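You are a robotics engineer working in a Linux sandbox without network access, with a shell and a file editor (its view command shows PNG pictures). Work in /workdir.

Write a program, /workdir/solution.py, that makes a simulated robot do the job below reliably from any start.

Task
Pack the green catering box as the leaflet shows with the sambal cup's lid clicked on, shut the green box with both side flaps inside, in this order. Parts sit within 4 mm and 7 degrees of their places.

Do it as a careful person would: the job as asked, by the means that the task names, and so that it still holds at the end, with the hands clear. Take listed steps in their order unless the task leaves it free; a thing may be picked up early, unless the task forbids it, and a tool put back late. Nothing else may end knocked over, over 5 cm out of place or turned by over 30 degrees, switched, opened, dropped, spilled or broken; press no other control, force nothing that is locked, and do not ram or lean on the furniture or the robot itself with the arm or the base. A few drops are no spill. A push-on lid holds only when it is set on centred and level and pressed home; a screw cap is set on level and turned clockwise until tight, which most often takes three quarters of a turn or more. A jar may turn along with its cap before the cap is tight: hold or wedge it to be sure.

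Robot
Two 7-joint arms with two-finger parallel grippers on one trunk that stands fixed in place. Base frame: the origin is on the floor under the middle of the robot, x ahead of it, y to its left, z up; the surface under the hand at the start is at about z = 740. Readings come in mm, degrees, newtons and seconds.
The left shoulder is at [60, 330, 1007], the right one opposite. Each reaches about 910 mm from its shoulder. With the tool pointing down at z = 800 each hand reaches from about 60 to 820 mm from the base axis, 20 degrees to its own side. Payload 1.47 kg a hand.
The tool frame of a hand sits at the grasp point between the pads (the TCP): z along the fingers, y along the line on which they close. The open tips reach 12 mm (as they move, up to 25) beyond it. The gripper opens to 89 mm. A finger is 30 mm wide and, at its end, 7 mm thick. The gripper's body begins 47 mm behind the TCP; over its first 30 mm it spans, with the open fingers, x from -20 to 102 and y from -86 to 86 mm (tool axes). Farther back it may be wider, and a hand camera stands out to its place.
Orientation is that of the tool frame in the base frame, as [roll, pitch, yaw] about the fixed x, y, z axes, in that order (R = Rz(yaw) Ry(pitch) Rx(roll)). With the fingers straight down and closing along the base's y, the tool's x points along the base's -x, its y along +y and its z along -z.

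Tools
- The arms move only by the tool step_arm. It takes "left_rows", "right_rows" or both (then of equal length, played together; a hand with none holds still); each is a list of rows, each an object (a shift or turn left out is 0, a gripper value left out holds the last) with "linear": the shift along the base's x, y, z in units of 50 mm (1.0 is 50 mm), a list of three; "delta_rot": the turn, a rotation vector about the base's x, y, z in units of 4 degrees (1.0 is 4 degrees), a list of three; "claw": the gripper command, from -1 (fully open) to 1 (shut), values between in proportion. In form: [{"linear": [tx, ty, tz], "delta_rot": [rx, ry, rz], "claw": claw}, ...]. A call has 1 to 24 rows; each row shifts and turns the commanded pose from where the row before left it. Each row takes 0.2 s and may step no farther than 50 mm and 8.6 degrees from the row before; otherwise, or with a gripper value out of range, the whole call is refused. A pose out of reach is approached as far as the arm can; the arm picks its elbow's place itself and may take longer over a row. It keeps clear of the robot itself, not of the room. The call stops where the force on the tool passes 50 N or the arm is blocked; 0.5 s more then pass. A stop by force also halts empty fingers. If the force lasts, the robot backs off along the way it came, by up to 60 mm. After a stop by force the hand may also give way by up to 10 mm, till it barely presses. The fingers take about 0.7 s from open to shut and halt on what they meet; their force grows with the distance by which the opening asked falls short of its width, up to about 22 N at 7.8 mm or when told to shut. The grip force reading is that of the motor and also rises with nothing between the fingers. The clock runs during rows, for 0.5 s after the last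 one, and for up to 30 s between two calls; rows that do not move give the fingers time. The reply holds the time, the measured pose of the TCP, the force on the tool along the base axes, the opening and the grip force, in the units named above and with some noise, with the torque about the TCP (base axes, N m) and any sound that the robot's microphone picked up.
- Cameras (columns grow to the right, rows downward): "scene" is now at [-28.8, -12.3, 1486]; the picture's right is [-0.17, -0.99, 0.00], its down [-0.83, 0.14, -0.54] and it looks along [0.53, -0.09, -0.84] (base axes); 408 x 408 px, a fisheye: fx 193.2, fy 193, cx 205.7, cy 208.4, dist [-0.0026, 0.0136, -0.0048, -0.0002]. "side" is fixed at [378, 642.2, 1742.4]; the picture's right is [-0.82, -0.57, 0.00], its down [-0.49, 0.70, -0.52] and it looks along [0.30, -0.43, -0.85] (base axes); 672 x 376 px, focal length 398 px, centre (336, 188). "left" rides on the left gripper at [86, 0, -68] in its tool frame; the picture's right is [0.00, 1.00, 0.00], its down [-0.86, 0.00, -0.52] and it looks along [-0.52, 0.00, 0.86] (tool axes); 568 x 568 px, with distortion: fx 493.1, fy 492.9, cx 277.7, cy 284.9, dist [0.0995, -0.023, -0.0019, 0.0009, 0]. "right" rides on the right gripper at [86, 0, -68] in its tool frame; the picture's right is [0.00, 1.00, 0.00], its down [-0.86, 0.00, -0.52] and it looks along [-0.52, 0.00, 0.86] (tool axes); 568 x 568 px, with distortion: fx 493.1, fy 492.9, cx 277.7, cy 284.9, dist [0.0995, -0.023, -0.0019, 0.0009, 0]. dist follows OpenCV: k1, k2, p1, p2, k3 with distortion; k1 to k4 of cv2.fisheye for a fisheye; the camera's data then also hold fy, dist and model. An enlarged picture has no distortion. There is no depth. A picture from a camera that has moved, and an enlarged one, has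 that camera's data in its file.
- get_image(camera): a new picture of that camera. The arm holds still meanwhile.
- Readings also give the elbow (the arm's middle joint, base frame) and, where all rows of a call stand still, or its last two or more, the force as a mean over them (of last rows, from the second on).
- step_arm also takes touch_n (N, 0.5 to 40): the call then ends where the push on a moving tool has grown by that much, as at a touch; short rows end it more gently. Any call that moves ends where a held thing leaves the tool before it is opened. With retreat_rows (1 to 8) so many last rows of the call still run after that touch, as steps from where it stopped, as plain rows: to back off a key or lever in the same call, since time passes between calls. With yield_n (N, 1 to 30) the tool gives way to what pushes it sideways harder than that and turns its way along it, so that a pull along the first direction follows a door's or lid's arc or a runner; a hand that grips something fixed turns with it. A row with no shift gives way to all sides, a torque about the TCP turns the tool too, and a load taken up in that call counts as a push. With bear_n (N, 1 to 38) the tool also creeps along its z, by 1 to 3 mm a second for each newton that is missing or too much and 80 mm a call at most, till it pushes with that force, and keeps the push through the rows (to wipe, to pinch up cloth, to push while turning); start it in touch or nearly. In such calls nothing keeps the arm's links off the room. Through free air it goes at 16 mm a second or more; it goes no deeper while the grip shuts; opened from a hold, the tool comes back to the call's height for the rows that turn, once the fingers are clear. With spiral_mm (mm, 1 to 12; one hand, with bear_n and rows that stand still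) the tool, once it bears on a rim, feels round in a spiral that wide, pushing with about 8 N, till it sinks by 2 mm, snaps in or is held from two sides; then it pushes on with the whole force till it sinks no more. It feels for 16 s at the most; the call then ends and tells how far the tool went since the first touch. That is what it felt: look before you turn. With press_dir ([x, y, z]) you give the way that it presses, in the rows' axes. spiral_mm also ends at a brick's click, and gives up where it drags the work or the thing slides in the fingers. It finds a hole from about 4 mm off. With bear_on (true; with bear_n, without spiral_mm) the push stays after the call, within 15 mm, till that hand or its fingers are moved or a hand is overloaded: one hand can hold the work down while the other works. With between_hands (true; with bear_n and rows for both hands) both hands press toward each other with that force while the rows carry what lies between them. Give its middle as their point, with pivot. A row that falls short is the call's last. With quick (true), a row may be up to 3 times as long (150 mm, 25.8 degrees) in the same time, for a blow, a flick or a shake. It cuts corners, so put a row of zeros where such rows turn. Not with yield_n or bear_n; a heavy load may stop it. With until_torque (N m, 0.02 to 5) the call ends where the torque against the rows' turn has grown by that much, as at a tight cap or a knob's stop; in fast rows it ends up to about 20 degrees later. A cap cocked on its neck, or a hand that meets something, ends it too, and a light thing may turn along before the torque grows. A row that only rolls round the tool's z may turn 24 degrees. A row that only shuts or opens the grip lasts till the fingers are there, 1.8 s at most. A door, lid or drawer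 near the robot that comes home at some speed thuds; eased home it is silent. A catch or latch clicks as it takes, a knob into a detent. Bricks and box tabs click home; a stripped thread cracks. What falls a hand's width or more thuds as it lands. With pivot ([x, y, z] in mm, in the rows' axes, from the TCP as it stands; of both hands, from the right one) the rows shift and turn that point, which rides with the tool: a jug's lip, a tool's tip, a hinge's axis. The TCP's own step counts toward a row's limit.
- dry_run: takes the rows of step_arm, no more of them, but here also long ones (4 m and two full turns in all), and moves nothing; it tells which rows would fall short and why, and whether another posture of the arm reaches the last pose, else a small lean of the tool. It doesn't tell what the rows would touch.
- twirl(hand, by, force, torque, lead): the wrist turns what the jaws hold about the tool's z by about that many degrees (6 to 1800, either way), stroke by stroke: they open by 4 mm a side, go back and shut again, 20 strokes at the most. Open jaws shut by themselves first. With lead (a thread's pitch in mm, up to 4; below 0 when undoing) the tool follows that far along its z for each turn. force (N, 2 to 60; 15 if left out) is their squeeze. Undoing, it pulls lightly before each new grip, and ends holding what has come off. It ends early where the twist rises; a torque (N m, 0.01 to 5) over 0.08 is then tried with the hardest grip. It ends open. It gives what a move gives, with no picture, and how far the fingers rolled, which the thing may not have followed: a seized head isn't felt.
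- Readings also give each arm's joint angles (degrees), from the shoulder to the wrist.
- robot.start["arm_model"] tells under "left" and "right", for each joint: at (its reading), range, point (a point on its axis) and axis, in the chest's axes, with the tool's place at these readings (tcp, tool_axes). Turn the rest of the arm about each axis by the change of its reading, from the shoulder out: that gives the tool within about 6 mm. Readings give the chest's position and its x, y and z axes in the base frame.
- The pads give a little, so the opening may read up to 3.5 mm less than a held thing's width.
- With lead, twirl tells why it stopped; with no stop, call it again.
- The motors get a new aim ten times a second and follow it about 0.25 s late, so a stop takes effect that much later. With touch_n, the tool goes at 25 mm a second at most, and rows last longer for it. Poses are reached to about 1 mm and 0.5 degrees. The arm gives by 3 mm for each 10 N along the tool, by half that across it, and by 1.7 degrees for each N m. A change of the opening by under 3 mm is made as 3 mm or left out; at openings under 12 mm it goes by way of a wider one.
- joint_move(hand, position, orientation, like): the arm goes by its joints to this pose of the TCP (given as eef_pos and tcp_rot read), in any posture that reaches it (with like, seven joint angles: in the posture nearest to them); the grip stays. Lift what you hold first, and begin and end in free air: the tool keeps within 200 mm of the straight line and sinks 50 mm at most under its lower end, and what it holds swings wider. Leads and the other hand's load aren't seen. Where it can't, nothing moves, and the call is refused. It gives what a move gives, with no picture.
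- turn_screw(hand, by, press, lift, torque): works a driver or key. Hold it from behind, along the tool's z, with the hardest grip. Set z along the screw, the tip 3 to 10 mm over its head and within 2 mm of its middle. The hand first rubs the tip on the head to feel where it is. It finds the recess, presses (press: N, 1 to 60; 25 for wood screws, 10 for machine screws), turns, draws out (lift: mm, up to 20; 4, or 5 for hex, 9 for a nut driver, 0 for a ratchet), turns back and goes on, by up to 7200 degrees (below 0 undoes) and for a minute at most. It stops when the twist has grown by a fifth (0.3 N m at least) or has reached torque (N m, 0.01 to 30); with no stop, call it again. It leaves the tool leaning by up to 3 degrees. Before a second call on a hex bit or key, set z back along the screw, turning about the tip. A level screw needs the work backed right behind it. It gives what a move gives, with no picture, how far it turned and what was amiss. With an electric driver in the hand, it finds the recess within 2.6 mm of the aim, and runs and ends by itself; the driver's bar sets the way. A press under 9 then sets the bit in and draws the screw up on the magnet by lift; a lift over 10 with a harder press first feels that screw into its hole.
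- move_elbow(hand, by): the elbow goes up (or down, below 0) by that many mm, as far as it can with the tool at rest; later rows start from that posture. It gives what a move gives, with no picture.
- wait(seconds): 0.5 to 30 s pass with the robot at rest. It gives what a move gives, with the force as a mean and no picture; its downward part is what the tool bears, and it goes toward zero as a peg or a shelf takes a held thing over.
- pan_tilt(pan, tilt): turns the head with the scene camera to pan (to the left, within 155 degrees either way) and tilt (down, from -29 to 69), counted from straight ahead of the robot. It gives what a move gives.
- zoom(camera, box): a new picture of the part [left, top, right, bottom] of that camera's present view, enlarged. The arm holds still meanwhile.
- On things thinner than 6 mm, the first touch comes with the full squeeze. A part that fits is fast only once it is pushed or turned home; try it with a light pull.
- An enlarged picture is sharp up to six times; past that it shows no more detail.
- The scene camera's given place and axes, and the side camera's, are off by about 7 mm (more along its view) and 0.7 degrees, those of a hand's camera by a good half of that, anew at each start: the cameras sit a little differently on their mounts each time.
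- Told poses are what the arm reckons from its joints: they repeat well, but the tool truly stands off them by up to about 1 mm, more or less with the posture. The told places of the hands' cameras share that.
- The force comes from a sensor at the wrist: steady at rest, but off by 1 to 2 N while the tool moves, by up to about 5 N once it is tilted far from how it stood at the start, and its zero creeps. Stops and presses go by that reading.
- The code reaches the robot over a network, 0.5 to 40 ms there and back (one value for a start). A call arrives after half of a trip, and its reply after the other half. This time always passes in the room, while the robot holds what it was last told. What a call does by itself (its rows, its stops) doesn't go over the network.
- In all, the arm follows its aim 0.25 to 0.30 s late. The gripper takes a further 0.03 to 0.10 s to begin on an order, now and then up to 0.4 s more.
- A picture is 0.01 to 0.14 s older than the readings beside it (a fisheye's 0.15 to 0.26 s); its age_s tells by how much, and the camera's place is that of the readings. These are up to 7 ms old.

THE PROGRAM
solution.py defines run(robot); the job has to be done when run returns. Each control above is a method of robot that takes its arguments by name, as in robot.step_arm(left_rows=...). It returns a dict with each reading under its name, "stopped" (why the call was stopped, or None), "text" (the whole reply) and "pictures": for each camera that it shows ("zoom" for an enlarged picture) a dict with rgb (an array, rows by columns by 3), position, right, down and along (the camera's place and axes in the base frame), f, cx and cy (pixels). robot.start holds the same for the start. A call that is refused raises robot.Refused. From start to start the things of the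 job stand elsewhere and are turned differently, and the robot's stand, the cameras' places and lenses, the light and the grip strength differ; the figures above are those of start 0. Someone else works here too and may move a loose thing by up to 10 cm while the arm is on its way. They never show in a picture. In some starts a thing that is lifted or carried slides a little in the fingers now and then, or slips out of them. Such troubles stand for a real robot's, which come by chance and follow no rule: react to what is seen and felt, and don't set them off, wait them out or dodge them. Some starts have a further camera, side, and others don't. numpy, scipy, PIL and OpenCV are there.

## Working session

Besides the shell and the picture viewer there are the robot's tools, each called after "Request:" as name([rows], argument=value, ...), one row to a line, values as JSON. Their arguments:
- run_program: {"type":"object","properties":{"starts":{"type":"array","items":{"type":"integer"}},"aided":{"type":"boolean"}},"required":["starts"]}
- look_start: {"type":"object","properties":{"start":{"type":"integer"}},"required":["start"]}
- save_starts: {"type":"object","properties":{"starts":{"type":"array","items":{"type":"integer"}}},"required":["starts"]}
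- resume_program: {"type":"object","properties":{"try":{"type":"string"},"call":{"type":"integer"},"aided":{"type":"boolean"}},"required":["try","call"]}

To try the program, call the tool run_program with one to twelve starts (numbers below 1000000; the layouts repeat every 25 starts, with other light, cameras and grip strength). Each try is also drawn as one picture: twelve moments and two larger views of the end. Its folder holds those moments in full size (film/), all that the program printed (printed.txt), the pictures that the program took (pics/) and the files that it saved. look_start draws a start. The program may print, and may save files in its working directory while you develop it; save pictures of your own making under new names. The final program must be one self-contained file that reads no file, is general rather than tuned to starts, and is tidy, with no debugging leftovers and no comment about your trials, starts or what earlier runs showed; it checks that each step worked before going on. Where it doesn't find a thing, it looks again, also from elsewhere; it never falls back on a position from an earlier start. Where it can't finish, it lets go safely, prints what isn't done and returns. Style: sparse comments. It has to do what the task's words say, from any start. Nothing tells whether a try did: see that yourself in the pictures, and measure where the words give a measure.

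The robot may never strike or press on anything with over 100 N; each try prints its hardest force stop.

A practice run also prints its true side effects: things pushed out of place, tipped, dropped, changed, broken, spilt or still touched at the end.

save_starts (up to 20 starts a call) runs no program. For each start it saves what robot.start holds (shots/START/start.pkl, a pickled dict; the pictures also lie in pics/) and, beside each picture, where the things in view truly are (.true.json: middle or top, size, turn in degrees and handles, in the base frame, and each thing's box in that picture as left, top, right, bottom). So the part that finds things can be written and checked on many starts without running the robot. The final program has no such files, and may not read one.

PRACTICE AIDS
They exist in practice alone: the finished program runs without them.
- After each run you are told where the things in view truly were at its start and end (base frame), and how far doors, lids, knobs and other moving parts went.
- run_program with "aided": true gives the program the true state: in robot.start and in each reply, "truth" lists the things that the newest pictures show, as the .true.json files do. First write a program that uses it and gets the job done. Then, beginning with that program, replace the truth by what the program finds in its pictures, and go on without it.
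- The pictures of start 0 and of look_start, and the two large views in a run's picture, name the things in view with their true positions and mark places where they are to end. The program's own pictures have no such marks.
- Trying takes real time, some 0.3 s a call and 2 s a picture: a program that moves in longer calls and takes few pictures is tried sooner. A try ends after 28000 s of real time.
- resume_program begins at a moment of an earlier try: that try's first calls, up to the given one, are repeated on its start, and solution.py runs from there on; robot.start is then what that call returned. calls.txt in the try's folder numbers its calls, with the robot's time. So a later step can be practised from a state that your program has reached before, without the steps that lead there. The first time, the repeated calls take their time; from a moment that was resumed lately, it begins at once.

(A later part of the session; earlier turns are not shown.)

```bash
cd /workdir; cat src/a_geom.py src/b_arm.py src/c_things.py
```

```text
"""Packs the green catering box as its leaflet shows, and shuts it. Units: mm, degrees, newtons."""
import collections
import contextlib
import copy
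import functools
import itertools

import cv2
import numpy as np
from scipy.spatial.transform import Rotation

TABLE = 740.0
NEAREST_WALL = -500.0
OPEN = 88.9


class Trouble(Exception):
    """A step did not go as it should."""


# ---------------------------------------------------------------- geometry

def shift(x=0.0, y=0.0, z=0.0):
    pose = np.eye(4)
    pose[:3, 3] = x, y, z
    return pose


def spin(vector):
    pose = np.eye(4)
    pose[:3, :3] = Rotation.from_rotvec(vector, degrees=True).as_matrix()
    return pose


def rx(angle):
    return spin([angle, 0, 0])


def ry(angle):
    return spin([0, angle, 0])


def rz(angle):
    return spin([0, 0, angle])


def inv(pose):
    return np.linalg.inv(pose)


def apply(pose, points):
    return np.asarray(points, float) @ pose[:3, :3].T + pose[:3, 3]


def norm(v):
    return np.linalg.norm(v, axis=-1)


def unit(v):
    return v / np.maximum(norm(v)[..., None], 1e-9)


def apart(a, b):
    return norm(a[:3, 3] - b[:3, 3])


def wrap(angle):
    return (angle + 180) % 360 - 180


def bearing(v):
    return np.degrees(np.arctan2(v[..., 1], v[..., 0]))


def yaw_of(pose):
    return bearing(pose[:3, 0])


def tilt_of(pose):
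    return np.degrees(np.arccos(np.clip(pose[2, 2], -1, 1)))


def level(pose):
    return shift(*pose[:3, 3]) @ rz(yaw_of(pose))


def turn_between(a, b):
    return Rotation.from_matrix(b[..., :3, :3] @ np.swapaxes(a[..., :3, :3], -1, -2)).as_rotvec(degrees=True)


def downward(heading, lean=0.0):
    """Fingers down and camera toward heading, the wrist leaning back from it."""
    return rz(heading) @ ry(-lean) @ rx(180)


def block(xs, ys, zs, pose=np.eye(4)):
    """An oriented block, as its middle's pose and its half sizes."""
    span = np.array([xs, ys, zs], float)
    return pose @ shift(*span.mean(1)), np.abs(span[:, 1] - span[:, 0]) / 2


def carried(pose, blocks):
    return [(pose @ middle, half) for middle, half in blocks]


def stacked(blocks):
    return np.array([middle for middle, _ in blocks]), np.array([half for _, half in blocks])


def clearance(some, others, beyond=80.0):
    """The least gap between two sets of blocks, by separating axes; below zero where they overlap."""
    if not some or not others:
        return beyond
    (a, half_a), (b, half_b) = stacked(some), stacked(others)
    apart = a[:, None, :3, 3] - b[:, :3, 3]
    outside = np.maximum(np.abs(np.einsum('nmi,mij->nmj', apart, b[:, :3, :3])) - half_b, 0)
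    i, j = np.nonzero(norm(outside) - norm(half_a)[:, None] < beyond)
    if not len(i):
        return beyond
    a, b = a[i, :3, :3].transpose(0, 2, 1), b[j, :3, :3].transpose(0, 2, 1)
    axes = np.concatenate([a, b, np.cross(a[:, :, None], b[:, None]).reshape(-1, 9, 3)], 1)
    spans = np.concatenate([a * half_a[i, :, None], b * half_b[j, :, None], apart[i, j, None]], 1)
    reach = np.abs(unit(axes) @ spans.transpose(0, 2, 1))
    gap = np.where(norm(axes) > 1e-3, reach[..., 6] - reach[..., :6].sum(-1), -1e3)
    return min(beyond, gap.max(1).min())


def hidden(blocks, points, eye):
    """Which points are covered by the blocks, seen from eye."""
    if not blocks:
        return np.zeros(len(points), bool)
    middles, half = stacked(blocks)
    local = (np.vstack([eye, points]) - middles[:, None, :3, 3]) @ middles[:, :3, :3]
    start, half = local[:, :1], half[:, None]
    ray = local[:, 1:] - start + 1e-9
    a, b = (-half - start) / ray, (half - start) / ray
    enter, leave = np.minimum(a, b).max(-1), np.maximum(a, b).min(-1)
    return ((enter < leave) & (leave > 0) & (enter < 1 - 3 / norm(points - eye))).any(0)


# ---------------------------------------------------------------- the gripper, in its tool frame

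MOUNT = shift(86, 0, -68) @ ry(-31.2) @ rz(90)


def tip(width):
    """How far the finger tips reach beyond the TCP."""
    return np.sqrt(55 ** 2 - (width / 2 - 9) ** 2) - 29.9


def finger_blocks(width):
    y, z = width / 2, tip(width)
    knuckle = np.interp(width, [0, 27, OPEN], [50, 64, 86])
    parts = []
    for s in (1, -1):
        parts += [block((-15, 15), (s * y, s * (y + 7)), (z - 40, z)),
                  block((-9, 9), (s * (y + 6), s * (y + 14)), (z - 42, z - 10)),
                  block((-11, 11), (s * (y + 2), s * (y + 17.5)), (z - 54, z - 40)),
                  block((-11, 11), (s * (y + 2), s * (y + 17.5 + knuckle) / 2), (-45, z - 52)),
                  block((-11, 11), (0, s * knuckle), (-85, np.interp(width, [0, OPEN], [-36, -45])))]
    return parts


BODY = [block((-28, 28), (-52, 52), (-85, -47)), block((-38, 38), (-52, 52), (-155, -85)),
        block((-58, -30), (-16, 16), (-120, -82)), block((30, 111), (-22, 22), (-102, -62)),
        block((-48, 48), (-48, 48), (-290, -155))]


def hand_blocks(width):
    return finger_blocks(width) + BODY


# ---------------------------------------------------------------- the arms

Load = collections.namedtuple('Load', 'name pose shape origin way')


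class Arm:
    def __init__(self, rig, name):
        self.rig, self.name = rig, name
        self.side = 1 if name == 'left' else -1
        model, chest = rig.state['arm_model'][name], np.array(rig.state['chest position'])
        self.zero, self.limits = np.array(model['at']), np.array(model['range'])
        self.pivots, self.axes = np.array(model['point']) + chest, unit(np.array(model['axis']))
        self.tool = shift(*(model['tcp'] + chest))
        self.tool[:3, :3] = np.array(model['tool_axes']).T
        self.mount = self.told_mount = inv(self.pose) @ camera_pose(rig.state['pictures'][name])
        self.grey = np.full(3, 128, np.float32)
        self.rest = viewpoint([430, 0, 790], 590, 90 * self.side, -44)
        self.other = self.load = None

    def read(self, key):
        return np.array(self.rig.state[f'{self.name}_{key}'], float)

    @property
    def pose(self):
        pose = shift(*self.read('eef_pos'))
        pose[:3, :3] = Rotation.from_euler('xyz', self.read('tcp_rot'), degrees=True).as_matrix()
        return pose

    @property
    def width(self):
        return float(self.read('grip_width'))

    @property
    def force(self):
        return self.read('contact_force')

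    @property
    def burden(self):
        return carried(self.load.pose, self.load.shape) if self.load else []

    def azimuth(self, point):
        return bearing(np.asarray(point)[..., :2] - self.pivots[0, :2])

    def twist(self, pose):
        """The camera's heading, counted from the way the arm points."""
        return wrap(bearing(pose[..., :3, 1]) + 90 - self.azimuth(pose[..., :3, 3]))

    def forward(self, joints):
        """The tool's poses, and a point on each joint's axis and its direction."""
        turn, offset = np.eye(3)[None], np.zeros((len(joints), 3))
        points, axes = [], []
        for angle, pivot, axis in zip((joints - self.zero).T, self.pivots, self.axes):
            points.append(turn @ pivot + offset)
            axes.append(np.broadcast_to(turn @ axis, offset.shape))
            turn = turn @ Rotation.from_rotvec(np.outer(angle, axis), degrees=True).as_matrix()
            offset = points[-1] - turn @ pivot
        poses = np.tile(np.eye(4), (len(joints), 1, 1))
        poses[:, :3, :3], poses[:, :3, 3] = turn, offset
        return poses @ self.tool, np.stack(points, 1), np.stack(axes, 1)

    def off_wall(self, poses, points):
        """How far the arm and the hand stay from the wall on the right."""
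        hand = poses[:, 1] @ np.array([(111, 0, -80, 1), (0, 70, -60, 1), (0, -70, -60, 1)]).T - 10
        return np.hstack([points[:, 2:, 1] - (90, 90, 75, 75, 60), hand]).min(1) - self.rig.wall

    def converge(self, joints, poses, rounds, swivel=False):
        """Moves joint angles by the least that reaches the poses; the third joint only if it may swivel."""
        for _ in range(rounds):
            reached, points, axes = self.forward(joints)
            error = np.hstack([(poses - reached)[:, :3, 3], 250 * np.radians(turn_between(reached, poses))])
            jac = np.concatenate([np.cross(axes, reached[:, None, :3, 3] - points), 250 * axes], -1)
            jac[:, 2] *= swivel
            step = np.linalg.solve(jac.transpose(0, 2, 1) @ jac + 100 * np.eye(6), error[..., None])
            step = np.degrees(jac @ step)[..., 0]
            joints = joints + step * np.minimum(1, 25 / (np.abs(step).max(1, keepdims=True) + 1e-9))
            joints[:, 3] = np.maximum(joints[:, 3], 30)
        return joints, points, norm(error)

    def solve(self, poses, spare=0.0):
        """Joint angles with the elbow up, and whether each pose is within easy reach."""
        poses = np.asarray(poses).reshape(-1, 4, 4)
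        joints = np.tile([0.0, 10, 0, 100, 0, 70, 0], (len(poses), 1))
        joints[:, 0], joints[:, 6] = -self.side * self.azimuth(poses[:, :3, 3]), self.side * self.twist(poses)
        joints, points, error = self.converge(joints, poses, 18)
        room = np.c_[joints - self.limits[:, 0] - 6, self.limits[:, 1] - joints - 6, 159 - joints[:, 3],
                     joints[:, 3] - 32, joints[:, 5] - 9, self.off_wall(poses, points) / 2 + 2]
        return joints, (error < 1) & (room.min(1) > spare)

    def steady_rows(self, poses):
        """How many of the poses the arm can follow before its elbow has drifted aside."""
        joints = self.read('joint angles')[None]
        for row, pose in enumerate(poses):
            joints = self.converge(joints, pose[None], 3, swivel=True)[0]
            if abs(joints[0, 2]) > 22:
                return max(row, 1)
        return len(poses)

    def glide(self, a, b, share):
        """Poses between a and b that keep the wrist off its stop."""
        heading = [self.twist(p) + self.azimuth(p[:3, 3]) for p in (a, b)]
        first = rz(-heading[0]) @ a
        tilt = turn_between(first, rz(-heading[1]) @ b)
        poses = np.array([rz(heading[0] + s * (heading[1] - heading[0])) @ spin(s * tilt) @ first for s in share])
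        poses[:, :3, 3] = a[:3, 3] + np.outer(share, b[:3, 3] - a[:3, 3])
        return poses

    def path(self, stops, step=40.0, turn=8.0):
        """One pose a row, from the first stop through the others, resting for a row at each corner."""
        poses = [stops[0]]
        for a, b in zip(stops, stops[1:]):
            probe = self.glide(a, b, np.linspace(0, 1, 5))
            angle = norm(turn_between(probe[:-1], probe[1:])).max() * 4
            rows = max(1, int(np.ceil(max(norm(b[:3, 3] - a[:3, 3]) / step, angle / turn))))
            poses += [*self.glide(a, b, np.arange(1, rows + 1) / rows), b]
        return np.array(poses[:-1])

    def grip(self, width):
        self.rig.call('step_arm', **{f'{self.name}_rows': [{'claw': float(np.clip(1 - 2 * width / OPEN, -1, 1))}]})

    def swing(self, pose, joints):
        """Goes to a pose in free air by the joints."""
        angles = Rotation.from_matrix(pose[:3, :3]).as_euler('xyz', degrees=True)
        return self.rig.call('joint_move', hand=self.name, position=pose[:3, 3].tolist(), orientation=angles.tolist(),
                             like=joints.tolist())['stopped']


class Rig:
    def __init__(self, robot):
        self.robot, self.state, self.heard, self.wall = robot, dict(robot.start), '', NEAREST_WALL
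        self.arms = self.left, self.right = Arm(self, 'left'), Arm(self, 'right')
        self.left.other, self.right.other = self.right, self.left

    def call(self, tool, **arguments):
        try:
            reply = getattr(self.robot, tool)(**arguments)
        except self.robot.Refused as refusal:
            raise Trouble(f'{tool} was refused: {refusal}')
        self.state.update(reply)
        self.heard += str(reply.get('heard', ''))
        return reply

    def play(self, paths, **options):
        """Runs the arms' paths together; returns why they stopped early, if they did."""
        steps = np.array([np.c_[np.diff(poses[:, :3, 3], axis=0) / 50, turn_between(poses[:-1], poses[1:]) / 4]
                          for poses in paths.values()])
        parts = (np.maximum(norm(steps[..., :3]), norm(steps[..., 3:]) / 2.1).max(0) + 1).astype(int)
        steps = np.repeat(steps / parts[:, None], parts, 1)
        for first in range(0, parts.sum(), 24):
            rows = {f'{arm.name}_rows': [{'linear': row[:3].tolist(), 'delta_rot': row[3:].tolist()} for row in some]
                    for arm, some in zip(paths, steps[:, first:first + 24])}
            stopped = self.call('step_arm', **rows, **options)['stopped']
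            if stopped:
                return stopped
        return None


def viewpoint(target, distance, heading, slant=0.0):
    """The tool pose whose camera faces target: from straight above, or slanted toward heading."""
    return shift(*target) @ rz(heading) @ ry(-slant) @ rz(-90) @ rx(180) @ shift(z=-distance) @ inv(MOUNT)


# ---------------------------------------------------------------- the things, each with its origin in the middle of its base

RIM = (105.5, 69.1, 56.7)
FOOT = (95, 62.8)
LID = (101.9, 139.5)
LID_AT_REST = 105.0
HALF_SHUT = 48.0
FOLDED = 98.0
SPRUNG = 52.0
FLAP = [(0, 22.5), (18, 20), (26, 12), (47.5, 15), (47.5, 73), (0, 136)]
DIVIDERS = [((-23.7, -58), (-23.7, 58)), ((-23.7, 8.2), (86, 8.2)), ((-86, -23.6), (-23.7, -23.6)),
            ((26.3, -58), (26.3, 8.2)), ((59, -58), (59, 8.2))]
EDGES = [(-86.7, -58.8), (86.7, -58.8), (86.7, 58.8), (-86.7, 58.8)]
WALLS = [(a, b, 19.3) for a, b in DIVIDERS] + [(a, b, 25.5) for a, b in zip(EDGES, EDGES[1:] + EDGES[:1])]
SIZE = {'box': (211, 138, 57), 'liner': (176, 120, 26), 'rice': (54, 75, 40), 'drumstick': (98, 42, 32), 'cup': (40, 40, 30),
        'cap': (45, 45, 10), 'tofu': (27, 56, 29), 'tempeh': (21, 57, 32), 'cucumber': (55, 26, 25)}
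PLACE = {'liner': ('box', (0, 0, 1)), 'rice': ('liner', (-55.8, 17.7, 3)), 'drumstick': ('liner', (30.9, 33.5, 3)),
         'cup': ('liner', (0.4, -24.5, 3)), 'cap': ('cup', (0, 0, 23)), 'tofu': ('liner', (42.4, -25, 3)),
         'tempeh': ('liner', (72.8, -25, 3)), 'cucumber': ('liner', (-55.6, -40.8, 3))}
ORDER = ('liner', 'drumstick', 'rice', 'cup', 'cap', 'tofu', 'tempeh', 'cucumber')
THINGS = ('box',) + ORDER
ROUND = ('cup', 'cap')
FOODS = ('rice', 'drumstick', 'tofu', 'tempeh', 'cucumber')
# How a thing may come to lie after a fall, and from what tilt it drops back onto its base.
LYING = {'rice': [ry(90)], 'drumstick': [rx(75), rx(-75)], 'cup': [ry(85), ry(180)], 'cap': [ry(180)], 'tofu': [ry(90)], 'tempeh': [ry(90)]}
STEADY = {'rice': 25, 'drumstick': 40, 'cup': 12, 'cap': 66, 'tofu': 18, 'tempeh': 10, 'cucumber': 30}


def middle(name, pose):
    return apply(pose, (0, 0, SIZE[name][2] / 2))


def lid_frame(angle):
    """In the box's frame; the lid runs along -y from its hinge, and is shut at 0."""
    return shift(0, *RIM[1:]) @ rx(-angle)


def flap_frame(side, angle, fold):
    return lid_frame(angle) @ shift(side * LID[0]) @ ry(side * fold)


def box_blocks(angle, *folds):
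    parts = [block((-FOOT[0], FOOT[0]), (-FOOT[1], FOOT[1]), (0, 1)),
             block((-LID[0], LID[0]), (-LID[1], 0), (-0.5, 0.5), lid_frame(angle))]
    for side, fold in zip((-1, 1), folds):
        flap = flap_frame(side, angle, fold)
        parts += [block((-1, 0), (-66, 66), (0, 58), rz(90 - 90 * side) @ shift(FOOT[0]) @ ry(10.9)),
                  block((-1, 0), (-101, 101), (0, 57.4), rz(90 * side) @ shift(FOOT[1]) @ ry(7)),
                  block((0, side * 47.5), (-78, -13), (-0.5, 0.5), flap),
                  block((0, side * 24), (-115, -78), (-0.5, 0.5), flap)]
    return parts


def solid(name):
    x, y, z = np.array(SIZE[name]) / (2, 2, 1)
    if name == 'liner':
        return [block((-x, x), (-y, y), (0, 3))] + [
            block((min(a[0], b[0]) - 1, max(a[0], b[0]) + 1), (min(a[1], b[1]) - 1, max(a[1], b[1]) + 1), (0, top))
            for a, b, top in WALLS]
    if name in ROUND:
        return [block((-0.96 * x, 0.96 * x), (-0.4 * x, 0.4 * x), (0, z), rz(a)) for a in (0, 45, 90, 135)]
    if name == 'drumstick':
        return [block((-x + 3, 2), (-y + 2, y - 2), (0, z - 3)), block((2, x), (-11, 11), (3, z - 6))]
    return [block((-x + 1, x - 1), (-y + 1, y - 1), (0, z - 2))]


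def alike(name):
    """The turns about the vertical that leave a thing looking the same."""
    step = 30 if name in ROUND else 360 if name in ('box', 'liner', 'drumstick') else 180
    return np.array([rz(angle) for angle in range(0, 360, step)])


class Scene:
    """Where the things are believed to be, and the angles of the box's lid and flaps."""

    def __init__(self):
        self.at, self.trodden, self.dishes, self.failed, self.fallen = {}, [], [], [], set()
        self.hinges, self.clicked = np.array([LID_AT_REST, 0, 0]), False

    def after(self, name, pose):
        """The scene as it would be with a thing at another pose."""
        then = copy.deepcopy(self)
        then.move(name, pose)
        return then

    def shape(self, name):
        return box_blocks(*self.hinges) if name == 'box' else solid(name)

    def blocks(self, *without):
        return [b for name, pose in self.at.items() if name not in without for b in carried(pose, self.shape(name))]

    def obstacles(self, *without):
        """The things, the table, the trunk, and what lies behind the things, where the leaflet and the bottle stand."""
        room = [block((0, 1200), (-900, 900), (TABLE - 50, TABLE)), block((-200, 150), (-200, 200), (0, 1600))]
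        for y in range(-600, 601, 200):
            back = max([780] + [spot[0] + 50 for spot in self.trodden if abs(spot[1] - y) < 220])
            room.append(block((0, 200), (-100, 100), (0, 310), shift(back, y, TABLE) @ ry(30)))
        return self.blocks(*without) + room

    def inside(self, name):
        if name == 'box' or not {'box', name} <= self.at.keys():
            return False
        return (np.abs(middle(name, inv(self.at['box']) @ self.at[name])[:2]) < RIM[:2]).all()

    def stands(self, name):
        return tilt_of(self.at[name]) < 1 and self.at[name][2, 3] < TABLE + (30 if name == 'cap' else 6)

    def contents(self):
        return [name for name in ORDER if self.inside(name)]

    def move(self, name, pose):
        if name == 'box':
            self.at.update({rider: pose @ inv(self.at[name]) @ self.at[rider] for rider in self.contents()})
        if name == 'cap' and self.clicked:
            self.at['cup'] = pose @ inv(shift(*PLACE['cap'][1]))
        self.at[name] = pose
        self.trodden.append(pose[:2, 3])

    def target(self, name):
        parent, spot = PLACE[name]
        base = self.target('cup') if name == 'cap' and self.clicked else self.at[parent]
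        return shift(*base[:3, 3]) @ rz(yaw_of(self.at['box' if parent == 'box' else 'liner'])) @ shift(*spot)

    def error(self, name):
        """How far a thing is from its place, in mm and in degrees."""
        pose, target = self.at[name], self.target(name)
        turn = tilt_of(pose) if name in ROUND else norm(turn_between(pose @ alike(name), target)).min()
        return np.array([norm(middle(name, pose) - middle(name, target)), turn])

    def offset(self, name):
        """The shift that brings a thing to its place, counted half from the liner and half from the box."""
        ideal = self.after('liner', self.target('liner'))
        return ((self.target(name) + ideal.target(name)) / 2 - self.at[name])[:2, 3]

    @property
    def capped(self):
        return self.clicked or self.inside('cap') and self.error('cap')[0] < 5

    def packed(self, name):
        return self.inside(name) and (self.error(name) < (10, 12)).all() and (name != 'cap' or self.clicked)


# ---------------------------------------------------------------- how each thing is held

def pinch(point, heading, lean, width, depth=0.0, roll=0.0):
    """The tool's pose when the pads' lowest corner reaches depth past point."""
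    corner = np.interp(abs(lean), [0, 20], [15.5, 5])
    ahead = np.sign(lean) * (15.5 * np.cos(np.radians(lean)) - corner)
    above = 15.5 * abs(np.sin(np.radians(lean))) - depth
    return shift(*point) @ rz(heading) @ rx(roll) @ shift(ahead, 0, above) @ downward(0, lean) @ shift(z=-tip(width))


Grip = collections.namedtuple('Grip', 'width approach squeeze release drop')
GRIP = {'box': Grip(0.4, 24, 0, 14, shift(0, 0, 0.5)),
        'liner': Grip(2, 18, 0, 12, shift(0, 0, 0.5)),
        'rice': Grip(52, 72, 50, 57, shift(0, 1, 8)),
        'drumstick': Grip(39, 60, 36.5, 43, shift(1, -2, 14) @ rz(-2)),
        'cup': Grip(39.6, 60, 36, 45, shift(-0.8, 0, 0.5)),
        'cap': Grip(44.6, 62, 37, 49, shift(0, 0, 0.5)),
        'tofu': Grip(23, 44, 21.5, 28, shift(0, 0, 10)),
        'tempeh': Grip(20, 40, 17.5, 23.5, shift(0, 0, 10)),
        'cucumber': Grip(24.8, 44, 22.5, 28, shift(0, 1.5, 14))}
LEANS = (0, 12, 20, 26, 32, 38, -12, -20)
HOVER = 72.0


@functools.cache
def grasps(name):
    """Ways to hold a thing, as the tool's poses in the thing's frame, and how much each is disliked."""
    if name == 'box':
        ways = [((s * 101.5, -10, 35), h, 0, 11 * s * np.sign(h)) for s in (1, -1) for h in (-90, 90)]
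        ways += [((x, -66.5, 35), h, 0, 7 if h == 0 else -7) for x in (0, -45, 45) for h in (0, 180)]
    elif name == 'liner':
        ways = [((0, 8.2, 7), h, 0, 0) for h in (0, 180)]
        ways += [((x, y, 7), h, 0, 0) for x, y in ((-23.7, 31), (26.3, -22), (59, -22)) for h in (90, -90)]
    elif name == 'drumstick':
        ways = [((-20, 0, 14.3), h, 5, 19 if h == 0 else -19) for h in (0, 180)]
    else:
        height = {'rice': 17, 'cup': 15, 'cap': 1.5, 'tofu': 14.5, 'tempeh': 19, 'cucumber': 11.5}[name]
        headings = range(0, 360, 30) if name in ROUND else (0, 180) if name == 'cucumber' else (90, -90)
        ways = [((0, 0, height), h, 0, 0) for h in headings]
    poses = [pinch(point, h, lean, GRIP[name].width, depth, roll) for point, h, depth, roll in ways for lean in LEANS]
    return np.array(poses), np.array([abs(lean) + 12 * (lean < 0) + 0.1 * norm(w[0][:2]) for w in ways for lean in LEANS])


def fork(side, angle, fold, width=3.5, back=0.0, aside=0.0):
    """The tool's pose, in the box's frame, when the fingers straddle a flap from above."""
    return (flap_frame(side, angle, fold) @ shift(30 * side, -74 - back, -aside) @ rx(-90) @ rz(90 + 90 * side)
            @ shift(z=-tip(width)))
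```

```bash
cd /workdir; cat src/d_sight.py src/e_eyes.py
```

```text
# ---------------------------------------------------------------- what the things look like

# Ranges of log(red/green), log(green/blue) and log(green), all counted from the table's grey.
RED = [(0.5, 2.0), (-0.1, 0.35), (-2.2, 0.3)]
GLARING_RED = [(0.2, 0.5), (-0.08, 0.1), (-0.3, 0.7)]
DARK = [(-0.3, 0.3), (-0.3, 0.3), (-5, -0.75)]
TONES = {'fingers': [DARK], 'liner': [DARK], 'cap': [RED, GLARING_RED], 'cup': [RED, GLARING_RED],
         'box': [[(0.035, 0.17), (0.085, 0.32), (-1.3, 0.7)], [(-0.9, -0.15), (0.05, 0.5), (-2.2, 0.1)]],
         'rice': [[(0.015, 0.07), (0.03, 0.10), (-1.1, 0.65)]],
         'plastic': [[(0.008, 0.035), (0.005, 0.045), (-0.9, 0.9)]],
         'drumstick': [[(0.33, 0.6), (0.42, 1.0), (-1.6, 0.2)]],
         'tofu': [[(0.17, 0.31), (0.6, 1.2), (-1.2, 0.5)]],
         'tempeh': [[(0.27, 0.5), (0.2, 0.58), (-1.9, -0.1)]],
         'cucumber': [[(-0.5, -0.14), (0.3, 0.95), (-1.6, 0.4)]]}
PALE = ('rice', 'plastic')


def corners(xs, ys, zs):
    return np.array(list(itertools.product(xs, ys, zs)), float)


def ring(radius, height, count=40):
    angle = np.linspace(0, 2 * np.pi, count, endpoint=False)
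    return np.c_[radius * np.cos(angle), radius * np.sin(angle), np.full(count, height)]


def pillow(half, powers):
    """A superellipsoid."""
    grid = np.stack(np.meshgrid(*[np.linspace(-1, 1, 9)] * 3), -1).reshape(-1, 3)
    rays = grid[np.abs(grid).max(1) == 1]
    lo, hi = np.zeros(len(rays)), np.ones(len(rays))
    for _ in range(20):
        scale = (lo + hi) / 2
        inside = (np.abs(rays * scale[:, None]) ** np.asarray(powers)).sum(1) < 1
        lo, hi = np.where(inside, scale, lo), np.where(inside, hi, scale)
    return rays * lo[:, None] * half + (0, 0, half[2])


def drumstick(sections):
    rings = [ring(1, 0, 20)[:, [2, 0, 1]] * (0, wide, high) + (x, 0, z) for x, z, wide, high in sections]
    return [np.vstack(rings[a:b + 1]) for a, b in ((0, 5), (5, 6), (6, 7), (7, 8), (8, 11))]


SECTIONS = [(-48.7, 15.3, 2.7, 2.8), (-46, 15.2, 10, 8), (-40, 15, 16, 12), (-31, 14.7, 19.2, 14.4),
            (-20, 14.3, 20.8, 15.9), (-5, 13.8, 17.3, 13.4), (10, 12.5, 11.8, 10.8), (22, 11.1, 8.6, 7.7),
            (32, 9.9, 8.4, 8.3), (40, 9, 11.4, 10.1), (46, 8.2, 9.4, 8.3), (48.2, 7.9, 3, 3)]
BASE = ring(17.5, 0)
FORMS = {'liner': [corners((-87.7, 87.7), (-59.8, 59.8), (0, 25.5))],
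         'rice': [pillow((27.1, 37.4, 19.1), (4.1, 4.6, 4.5))],
         'tofu': [pillow((13.1, 27.5, 14.2), (7.1, 7.4, 5.6))],
         'tempeh': [pillow((10.2, 27.7, 16.1), (7.9, 8.8, 7.5))],
         'cucumber': [pillow((27, 12.5, 12.5), (3, 3, 3))],
         'drumstick': drumstick(SECTIONS),
         'cup': [np.vstack([BASE, ring(20, 30)])],
         'cap': [np.vstack([ring(22.2, 0), ring(22.4, 9), ring(21.4, 10)])]}
SAMBAL = [ring(18.1, 30), ring(18.3, 21)]
HOLLOW = [ring(20.3, 0), ring(20.3, 8.5)]


def laid(name, pose, floor):
    """The pose, raised or lowered until the thing rests on floor."""
    points = np.vstack(FORMS[name])
    return shift(z=floor + points[:, 2].min() - apply(pose, points)[:, 2].min()) @ pose


def box_form(angle, *folds):
    parts = [np.vstack([corners((-RIM[0], RIM[0]), (-RIM[1], RIM[1]), RIM[2:]),
                        corners((-FOOT[0], FOOT[0]), (-FOOT[1], FOOT[1]), (0,))]),
             apply(lid_frame(angle), corners((-LID[0], LID[0]), (-LID[1], 0), (0,)))]
    for side, fold in zip((-1, 1), folds):
        flap = apply(flap_frame(side, angle, fold), [(side * u, -s, 0) for u, s in FLAP])
        parts += [flap[[0, 1, 4, 5]], flap[1:5]]
    return parts


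def wall_form(eye):
    """The faces of the liner's dividers, and the inner ones of its sides, that are turned to the eye."""
    faces = []
    for a, b, top in WALLS:
        normal = unit(np.subtract(b, a))[::-1] * (-1, 1)
        ahead = (eye[:2] - a) @ normal
        if (abs(ahead) if (a, b) in DIVIDERS else ahead) > 0.15 * eye[2]:
            faces.append(np.array([(*(end + np.sign(ahead) * normal), z) for end in (a, b) for z in (4.2, top)]))
    return faces


def pad_form(width):
    y, z = width / 2, tip(width)
    return [part for s in (1, -1) for part in (
        corners((-15, 15), (s * (y + 1.7), s * (y + 8)), (z - 45, z - 0.8)),
        corners((-13.9, 13.9), (s * y, s * (y + 2)), (z - 45, z - 1.4)))]


# ---------------------------------------------------------------- pictures

def camera_pose(picture):
    pose = shift(*picture['position'])
    pose[:3, :3] = np.array([picture['right'], picture['down'], picture['along']]).T
    return pose


def likeness(tone, rgb):
    """How well colours, white balanced, agree with a tone."""
    r, g, b = np.moveaxis(np.log(np.maximum(rgb, 0) + 0.03), -1, 0)
    found = np.stack([r - g, g - b, g], -1)
    best = 0
    for lo, hi in np.transpose(TONES[tone], (0, 2, 1)):
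        miss = np.maximum(np.maximum(lo - found, found - hi), 0) / np.minimum(0.2 * (hi - lo), (0.15, 0.15, 0.2))
        best = np.maximum(best, np.exp(-(miss ** 2).sum(-1)))
    return best


def contrast(a, b):
    """The difference between colours, with more weight on hue than on brightness."""
    return norm((a - b) @ np.array([[0.33, 2, 0], [0.34, -2, 2], [0.33, 0, -2]], np.float32))


class View:
    def __init__(self, arm, picture):
        self.arm, self.width, self.load, self.picture = arm, arm.width, arm.load, picture
        self.near = carried(arm.other.pose, hand_blocks(arm.other.width) + arm.other.burden)
        self.raw = cv2.GaussianBlur(np.asarray(picture['rgb'], np.float32), (0, 0), 0.8)
        self.tool = camera_pose(picture) @ inv(arm.told_mount)

    @property
    def camera(self):
        return self.tool @ self.arm.mount

    def project(self, points, camera=None):
        local = apply(inv(self.camera if camera is None else camera), points)
        x, y = np.moveaxis(np.clip(local[..., :2] / np.maximum(local[..., 2:], 1), -1.2, 1.2), -1, 0)
        p = self.picture
        k1, k2, p1, p2, k3 = p.get('dist', np.zeros(5))
        r = x * x + y * y
        gain = 1 + r * (k1 + r * (k2 + r * k3))
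        return np.stack([p['cx'] + p['f'] * (x * gain + 2 * p1 * x * y + p2 * (r + 2 * x * x)),
                         p['cy'] + p.get('fy', p['f']) * (y * gain + 2 * p2 * x * y + p1 * (r + 2 * y * y))], -1)

    def framed(self, pixels, border=4):
        return ((pixels > border) & (pixels < np.array(self.raw.shape[1::-1]) - 1 - border)).all(-1)

    def colour(self, pixels):
        flat = pixels.reshape(len(pixels), -1, 2).astype(np.float32)
        found = cv2.remap(self.raw, flat, None, cv2.INTER_LINEAR, borderMode=cv2.BORDER_REPLICATE)
        return found.reshape(*pixels.shape[:-1], 3) / self.arm.grey

    def fingers(self):
        return [(middle, half + 1.5) for middle, half in carried(self.tool, finger_blocks(self.width))]

    def outline(self, parts, spacing, camera=None, common=False):
        """Spots round convex parts, or round what they have in common: each between two points, with its normal."""
        local = apply(inv(self.camera if camera is None else camera), np.vstack(parts))
        flat = self.picture['f'] * local[:, :2] / np.maximum(local[:, 2:], 15)
        spots, fences = [], []
        for first, part in zip(np.cumsum([0] + [len(p) for p in parts]), parts):
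            a = first + cv2.convexHull(flat[first:first + len(part)].astype(np.float32), returnPoints=False).ravel()
            b = np.roll(a, -1)
            length = norm(flat[b] - flat[a]) + 1e-9
            normal = unit(flat[b] - flat[a])[:, ::-1] * (1, -1)
            along = np.arange(spacing / 2, length.sum(), spacing)
            edge = np.searchsorted(np.cumsum(length), along)
            share = 1 - (np.cumsum(length)[edge] - along) / length[edge]
            edge_on = cv2.contourArea(flat[a].astype(np.float32)) < length.sum()
            spots.append(np.c_[a[edge], b[edge], share, normal[edge]][:0 if edge_on else None])
            fences.append((normal, (normal * flat[a]).sum(1)))
        spots = np.vstack(spots)
        a, b, share, normal = spots[:, 0].astype(int), spots[:, 1].astype(int), spots[:, 2:3], spots[:, 3:]
        probe = flat[a] + share * (flat[b] - flat[a]) + (-0.5 if common else 1.5) * normal
        outside = np.array([(probe @ n.T > offset).any(1) for n, offset in fences])
        free = ~outside.any(0) if common else outside.all(0)
        depth = np.maximum(local[:, 2:], 15)
        share = share * depth[a] / (share * depth[a] + (1 - share) * depth[b])
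        return a[free], b[free], share[free], normal[free]

    def edges(self, tone, pixels, normals, reach):
        """At each pixel along the normals: how sure it is that the thing ends there, and where exactly."""
        steps = np.arange(-reach - 5, reach + 5.5)
        line = pixels[:, None] + steps[:, None] * normals[:, None]
        aside = 1.2 * normals[:, None, ::-1] * (1, -1)
        rgb = sum(self.colour(line + k * aside) for k in (-1, 0, 1)) / 3
        if tone == 'walls':  # darker than the level faces above and below them
            light = np.log(rgb.mean(-1) + 0.05)
            slope, faint = np.maximum(light[:, 2:] - light[:, :-2], 0), 0.08
            fitting = likeness('liner', rgb[:, 2:-8]) * likeness('liner', rgb[:, 7:-3] / 2)
        else:
            slope, like = contrast(rgb[:, 2:], rgb[:, :-2]), likeness(tone, rgb)
            faint, fitting = 0.012 + 0.03 * rgb[:, 5:-5, 1], like[:, 2:-8] * (1 - 0.75 * like[:, 8:-2] * (tone not in PALE))
        here, before, after = slope[:, 4:-4], slope[:, 3:-5], slope[:, 5:-3]
        sharp = np.maximum(here - (slope[:, :-8] + slope[:, 8:]) / 2, here / 5) * ((here >= before) & (here > after))
        sure = sharp / (sharp + faint) * (0.12 + fitting)
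        return sure, steps[5:-5] + np.clip((after - before) / (4 * here - 2 * before - 2 * after + 1e-9), -1, 1)


def best_guess(slope, profiles, pull, reach):
    """Of many trial steps, the one that brings most of the outline onto edges."""
    blurred = cv2.GaussianBlur(np.pad(profiles, ((0, 0), (4, 4))), (0, 1), reach / 10 + 0.5)
    spread = np.linalg.cholesky(np.linalg.inv(slope.T @ slope / len(slope) / (0.45 * reach) ** 2 + pull))
    dice, step = np.random.default_rng(0), np.zeros(len(pull))
    for scale in (1, 0.35):
        trials = np.vstack([step, step + scale * dice.normal(size=(600, len(step))) @ spread.T])
        column = np.clip(np.rint(trials @ slope.T) + reach + 4, 0, 2 * reach + 8).astype(int)
        step = trials[blurred[np.arange(len(slope)), column].sum(1).argmax()]
    return step


def adjust(terms, start, spread, reaches):
    """Finds the values for which outlines lie on the pictures' edges.

    Each term is (view, tone, covering blocks, model), where model(values) gives the camera's pose and the parts.
    Returns the values, how well the outlines agree with the edges (0 to 1), and the most that a view shows of one."""
    values, pull = np.array(start, float), np.diag(1 / np.square(spread))
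    for reach in reaches:
        found, shown = [], 0.0
        for view, tone, cover, model in terms:
            camera, parts = model(values)
            if not parts:
                continue
            a, b, share, normals = view.outline(parts, 5, camera, common=tone == 'cup')

            def spots(form):
                points = np.vstack(form)
                return points[a] + share * (points[b] - points[a])

            pixels = view.project(spots(parts), camera)
            seen = view.framed(pixels) & ~hidden(cover, spots(parts), camera[:3, 3])
            if seen.any():
                shown = max(shown, seen.mean())
                a, b, share, normals, pixels = a[seen], b[seen], share[seen], normals[seen], pixels[seen]
                varied = [model(values + 0.02 * step) for step in np.eye(len(values))]
                slope = np.array([((view.project(spots(p), c) - pixels) * normals).sum(1) / 0.02 for c, p in varied])
                found.append((slope.T, *view.edges(tone, pixels, normals, reach)))
        if not found:
            return values, 0.0, 0.0
        slope, profiles, places = (np.vstack(part) for part in zip(*found))
        step = best_guess(slope, profiles, pull, reach) if reach > 5 else np.zeros(len(values))
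        width = max(3, 0.4 * reach)
        best = (profiles * np.exp(-0.7 * ((places - (slope @ step)[:, None]) / width) ** 2)).argmax(1)
        miss, sure = places[np.arange(len(best)), best], profiles[np.arange(len(best)), best]
        for scale in np.geomspace(width, width / 3, 5):
            weight = 2.7 * sure / (1 + ((miss - slope @ step) / scale) ** 2) ** 2 / width ** 2
            step = np.linalg.solve((slope.T * weight) @ slope + pull, slope.T @ (weight * miss) - pull @ (values - start))
        values += step
    agreement = np.minimum(sure / 0.5, 1) * np.exp(-((miss - slope @ step) / 2.5) ** 2)
    return values, agreement.sum() / max(len(miss), 25), shown


def nudged(pose, values):
    """A pose shifted along and turned about its own axes."""
    return pose @ shift(*values[:3]) @ spin(values[3:6])


# ---------------------------------------------------------------- finding the things

CELL = 3.0
GRID = np.stack(np.meshgrid(np.arange(255, 920, CELL), np.arange(-590, 600, CELL), indexing='ij'), -1)


def form(name, pose, hinges):
    return [apply(pose, part) for part in (box_form(*hinges) if name == 'box' else SAMBAL if name == 'cup' else FORMS[name])]


def plan_view(views, height, cover):
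    """What each view shows of a level plane: the cells that it sees, and their colours."""
    points = np.c_[GRID.reshape(-1, 2), np.full(GRID.size // 2, height)]
    layers = []
    for view in views:
        pixels = view.project(points)
        cells = np.nonzero(view.framed(pixels))[0]
        cells = cells[~hidden(view.fingers() + cover, points[cells], view.camera[:3, 3])]
        if len(cells):
            layers.append((cells, view.colour(np.resize(pixels[cells], (len(cells) // 500 + 1, 500, 2))).reshape(-1, 3)[:len(cells)]))
    return layers


def candidates(name, half, layers, allowed):
    """Where a thing's colour fills its footprint but not the ground round it: (score, x, y, yaw)."""
    like, seen, light = np.zeros((3, *GRID.shape[:2]), np.float32)
    for cells, colours in layers:
        like.flat[cells] += likeness(name, colours)
        light.flat[cells] = np.minimum(colours[:, 1], np.where(seen.flat[cells], light.flat[cells], np.inf))
        seen.flat[cells] += 1
    like, seen = like / np.maximum(seen, 1), np.minimum(seen, 1)
    if name in PALE:  # the steel dishes have this hue too, but are not light from every side
        around = cv2.GaussianBlur(light, (0, 0), 30 / CELL) / (cv2.GaussianBlur(seen, (0, 0), 30 / CELL) + 1e-6)
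        like *= np.clip((light / (around + 1e-6) - 1) / 0.12, 0, 1)
    span = CELL * np.arange(-(norm(half) + 25) // CELL, (norm(half) + 25) // CELL + 2)
    patch = np.stack(np.meshgrid(span, span, indexing='ij'), -1)

    def mean(mask):
        mask = (mask / mask.sum()).astype(np.float32)
        return cv2.filter2D(like, -1, mask, borderType=0) / np.maximum(cv2.filter2D(seen, -1, mask, borderType=0), 0.5)

    yaws = [0] if name in ROUND else np.arange(0, 180, 10)
    scores = []
    for yaw in yaws:
        beyond = norm(patch) - half[0] if name in ROUND else (np.abs(patch @ rz(yaw)[:2, :2]) - half).max(-1)
        scores.append(mean(beyond < -3) - mean((beyond > 5) & (beyond < 20)))
    best, turn = np.max(scores, 0) * allowed, np.argmax(scores, 0)
    found = []
    while len(found) < 4 and best.max() > 0.1:
        cell = np.unravel_index(best.argmax(), best.shape)
        found.append((best[cell], *GRID[cell], yaws[turn[cell]]))
        best[norm(GRID - GRID[cell]) < max(25, 0.6 * half.min())] = 0
    return found


# How far a fit may stray from its guess, along and about three axes.
UPRIGHT = (30, 30, 0.01, 0.01, 0.01, 20)
ANY_LEVEL = (30, 30, 2, 0.01, 0.01, 20)
NEARBY = (3, 3, 0.01, 0.01, 0.01, 1)
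ANY_WAY = (10, 10, 10, 18, 18, 12)
BETWEEN_PADS = (6, 0.5, 3, 0.3, 5, 0.5)
ALONG_PADS = (3, 0.5, 0.01, 0.01, 0.01, 0.01)

Fit = collections.namedtuple('Fit', 'agreement shown pose hinges')
NO_FIT = Fit(0.0, 0.0, None, None)


class Eyes:
    def __init__(self, rig, scene):
        self.rig, self.scene = rig, scene

    def snap(self, arm):
        return View(arm, self.rig.call('get_image', camera=arm.name)['pictures'][arm.name])

    def cover(self, name, view):
        load = carried(view.tool @ view.load.pose, view.load.shape) if view.load and view.load.name != name else []
        return view.fingers() + view.near + load + self.scene.blocks(name)

    def balance(self, views):
        for arm in self.rig.arms:
            pixels = np.concatenate([v.raw[:350:4, ::4].reshape(-1, 3) for v in views if v.arm is arm]) + 1
            arm.grey = (np.median(pixels / pixels[:, 1:2], 0) * np.median(pixels[:, 1])).astype(np.float32)

    def calibrate(self, views, sightings):
        """Finds how the cameras sit on the hands, from the fingers and from things seen from several sides."""
        def camera(view, values):
            return nudged(view.tool @ view.arm.told_mount, values[3 - 3 * view.arm.side:])

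        def pads(view):
            return lambda values: (camera(view, values), [apply(view.tool, part) for part in pad_form(view.width)])

        def placed(name, values):
            x, y, yaw = values[13 + 3 * list(sightings).index(name):][:3]
            return self.scene.at[name] @ shift(x, y) @ rz(yaw)

        def thing(view, name):
            return lambda values: (camera(view, values), form(name, placed(name, values), self.scene.hinges + (values[12], 0, 0)))

        terms = [(view, 'fingers', carried(view.tool, finger_blocks(view.width)[1::5]), pads(view)) for view in views]
        terms += [(view, name, self.cover(name, view), thing(view, name)) for name in sightings
                  for view in sightings[name] if view.framed(view.project(self.scene.at[name][:3, 3]), -60)]
        start = np.zeros(13 + 3 * len(sightings))
        for arm in self.rig.arms:
            offset = inv(arm.told_mount) @ arm.mount
            start[3 - 3 * arm.side:][:6] = *offset[:3, 3], *turn_between(np.eye(4), offset)
        if sightings:
            values = adjust(terms, start, [4, 4, 6, 0.7, 0.7, 0.7] * 2 + [3] + [4, 4, 2] * len(sightings), (10, 5, 3, 3))[0]
        else:
            values = adjust(terms, start, [3, 3, 5, 0.3, 0.3, 0.3] * 2 + [1], (45, 30, 15, 6, 3, 3))[0]
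        for arm in self.rig.arms:
            arm.mount = nudged(arm.told_mount, values[3 - 3 * arm.side:])
        self.scene.at.update({name: placed(name, values) for name in sightings})

    def terms(self, name, view, guess, hinges, motion):
        """The outlines that a view should show of a thing, when motion(values) has moved it from guess."""
        def model(parts):
            return lambda values: (view.camera, [apply(motion(values) @ guess, part) for part in parts])

        def box(values):
            return view.camera, form('box', motion(values) @ guess, hinges + values[6:])

        cover = self.cover(name, view)
        if not view.framed(view.project(guess[:3, 3]), -250):
            return []
        if name == 'liner':
            boxed = 'box' in self.scene.at and apart(guess, self.scene.at['box']) < 30
            walls = wall_form(apply(inv(guess), view.camera[:3, 3]))
            return [(view, name, cover, model([FORMS[name][0][1::2]] if boxed else FORMS[name])),
                    (view, 'walls', cover + carried(guess, solid(name)[1:]), model(walls))]
        if name == 'cup':
            facing = unit(apply(inv(guess), view.camera[:3, 3]) - (0, 0, 15))[2]
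            parts = [(name, SAMBAL, facing > 0.3), ('plastic', FORMS[name], tilt_of(guess) > 40), ('plastic', [BASE], facing < -0.3)]
            return [(view, tone, cover, model(part)) for tone, part, shown in parts if shown]
        return [(view, name, cover, box if name == 'box' else model(FORMS[name]))]

    def fit(self, name, views, guess, spread=UPRIGHT, reaches=(12, 5, 3, 3), axes=np.eye(4), riders=(), hinges=None):
        """The pose near guess that suits the views best. Riders move along with the thing and count with it."""
        frame, hinges = shift(*(middle(name, guess) - axes[:3, 3])) @ axes, self.scene.hinges if hinges is None else hinges

        def motion(values):
            return nudged(frame, values) @ inv(frame)

        group = {name: guess, **{rider: self.scene.at[rider] for rider in riders}}
        terms = [term for view in views for thing, pose in group.items()
                 for term in self.terms(thing, view, pose, hinges, motion)]
        if name == 'box':
            spread, reaches = [*spread, 6, 5, 5], (24, *reaches)
        values, agreement, shown = adjust(terms, np.zeros(len(spread)), spread, reaches)
        return Fit(agreement, shown, motion(values) @ guess, hinges + values[6:] if name == 'box' else None)

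    def search(self, name, views, rests=(np.eye(4),), floor=TABLE, allowed=True):
        """Where the views show a thing, lying in one of these ways; the plainest first."""
        fits, big = [NO_FIT], name in ('box', 'liner')
        for rest in rests:
            size = np.abs(rest[:3, :3]).round() @ SIZE[name]
            tone = 'plastic' if name == 'cup' and tilt_of(rest) > 40 else name
            layers = plan_view(views, floor + (55 if name == 'box' else min(20, size[2])), self.scene.blocks(name, *ORDER))
            for score, x, y, yaw in candidates(tone, size[:2] / 2, layers, allowed):
                for turn in (0, 180) if big or name == 'drumstick' or tone != name else (-12, 12) if name == 'rice' else (0,):
                    guess = shift(x, y, floor) @ rz(yaw + turn) @ shift(*-middle(name, rest)[:2]) @ rest
                    guess = guess if big else laid(name, guess, floor + 4 * (name in FOODS))
                    fit = self.fit(name, views, guess, ANY_LEVEL if name in self.scene.at and not big else UPRIGHT,
                                   (40, 25, 12, 5, 3) if name == 'box' else (16, 8, 4, 3))
                    plain = min(1, score / (0.45 if big or name in self.scene.fallen else 0.7)) * min(1, fit.shown / 0.6)
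                    fits.append(fit._replace(agreement=fit.agreement * plain))
        return sorted(fits, key=lambda fit: -fit.agreement)

    def judge(self, name, views, pose):
        """How well a pose suits the views, each of which may be off by a little."""
        fits = [self.fit(name, [view], pose, (2, 2, 2, 0.01, 0.01, 0.5), (5, 3, 3)) for view in views]
        return sum(fit.agreement * fit.shown for fit in fits) / max(sum(fit.shown for fit in fits), 1.2)

    def locate(self, name, views, point):
        """How a thing near point lies, be it on its side or propped up on something."""
        rests, near = [np.eye(4)] + LYING.get(name, []) * (name != 'cap'), norm(GRID - point[:2]) < 45
        found = [fit for rest in rests for floor in (TABLE, TABLE + 22)
                 for fit in self.search(name, views, [rest], floor, near)[:2] if fit.pose is not None]
        fits = [NO_FIT]
        for fit in found:
            resting = laid(name, fit.pose, TABLE)
            if fit.pose[2, 3] < resting[2, 3] + 9:
                pose = self.fit(name, views, shift(z=4 * (fit.pose[2, 3] > resting[2, 3] + 2)) @ resting).pose
                fits.append(fit._replace(pose=pose, agreement=self.judge(name, views, pose) + 0.02 * (tilt_of(pose) < 1)))
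            spread = np.array(ANY_WAY) * (1, 1, 1, name != 'cucumber' or 1e-3, 1, 1)
            pose = self.fit(name, views, fit.pose, spread, (16, 10, 5, 3, 3), rz(yaw_of(fit.pose))).pose
            fits.append(fit._replace(pose=pose, agreement=self.judge(name, views, pose) - 0.07))
        return max(fits, key=lambda fit: fit.agreement)

    def hollow_up(self, views, pose):
        """How plainly the views show the inside of the cap, were it to lie upside down."""
        found = []
        for view in views:
            rings = [apply(self.fit('cap', [view], pose, NEARBY).pose @ shift(z=10) @ ry(180), part) for part in HOLLOW]
            a, b, share, normals = view.outline(rings, 3, common=True)
            spots = np.vstack(rings)[a] + share * (np.vstack(rings)[b] - np.vstack(rings)[a])
            deep = (a >= len(rings[0])) & ~hidden(self.cover('cap', view), spots, view.camera[:3, 3])
            if deep.sum() > 10:
                found.append(np.median(view.edges('cap', view.project(spots[deep]), normals[deep], 2)[0].max(1)))
        return found
```

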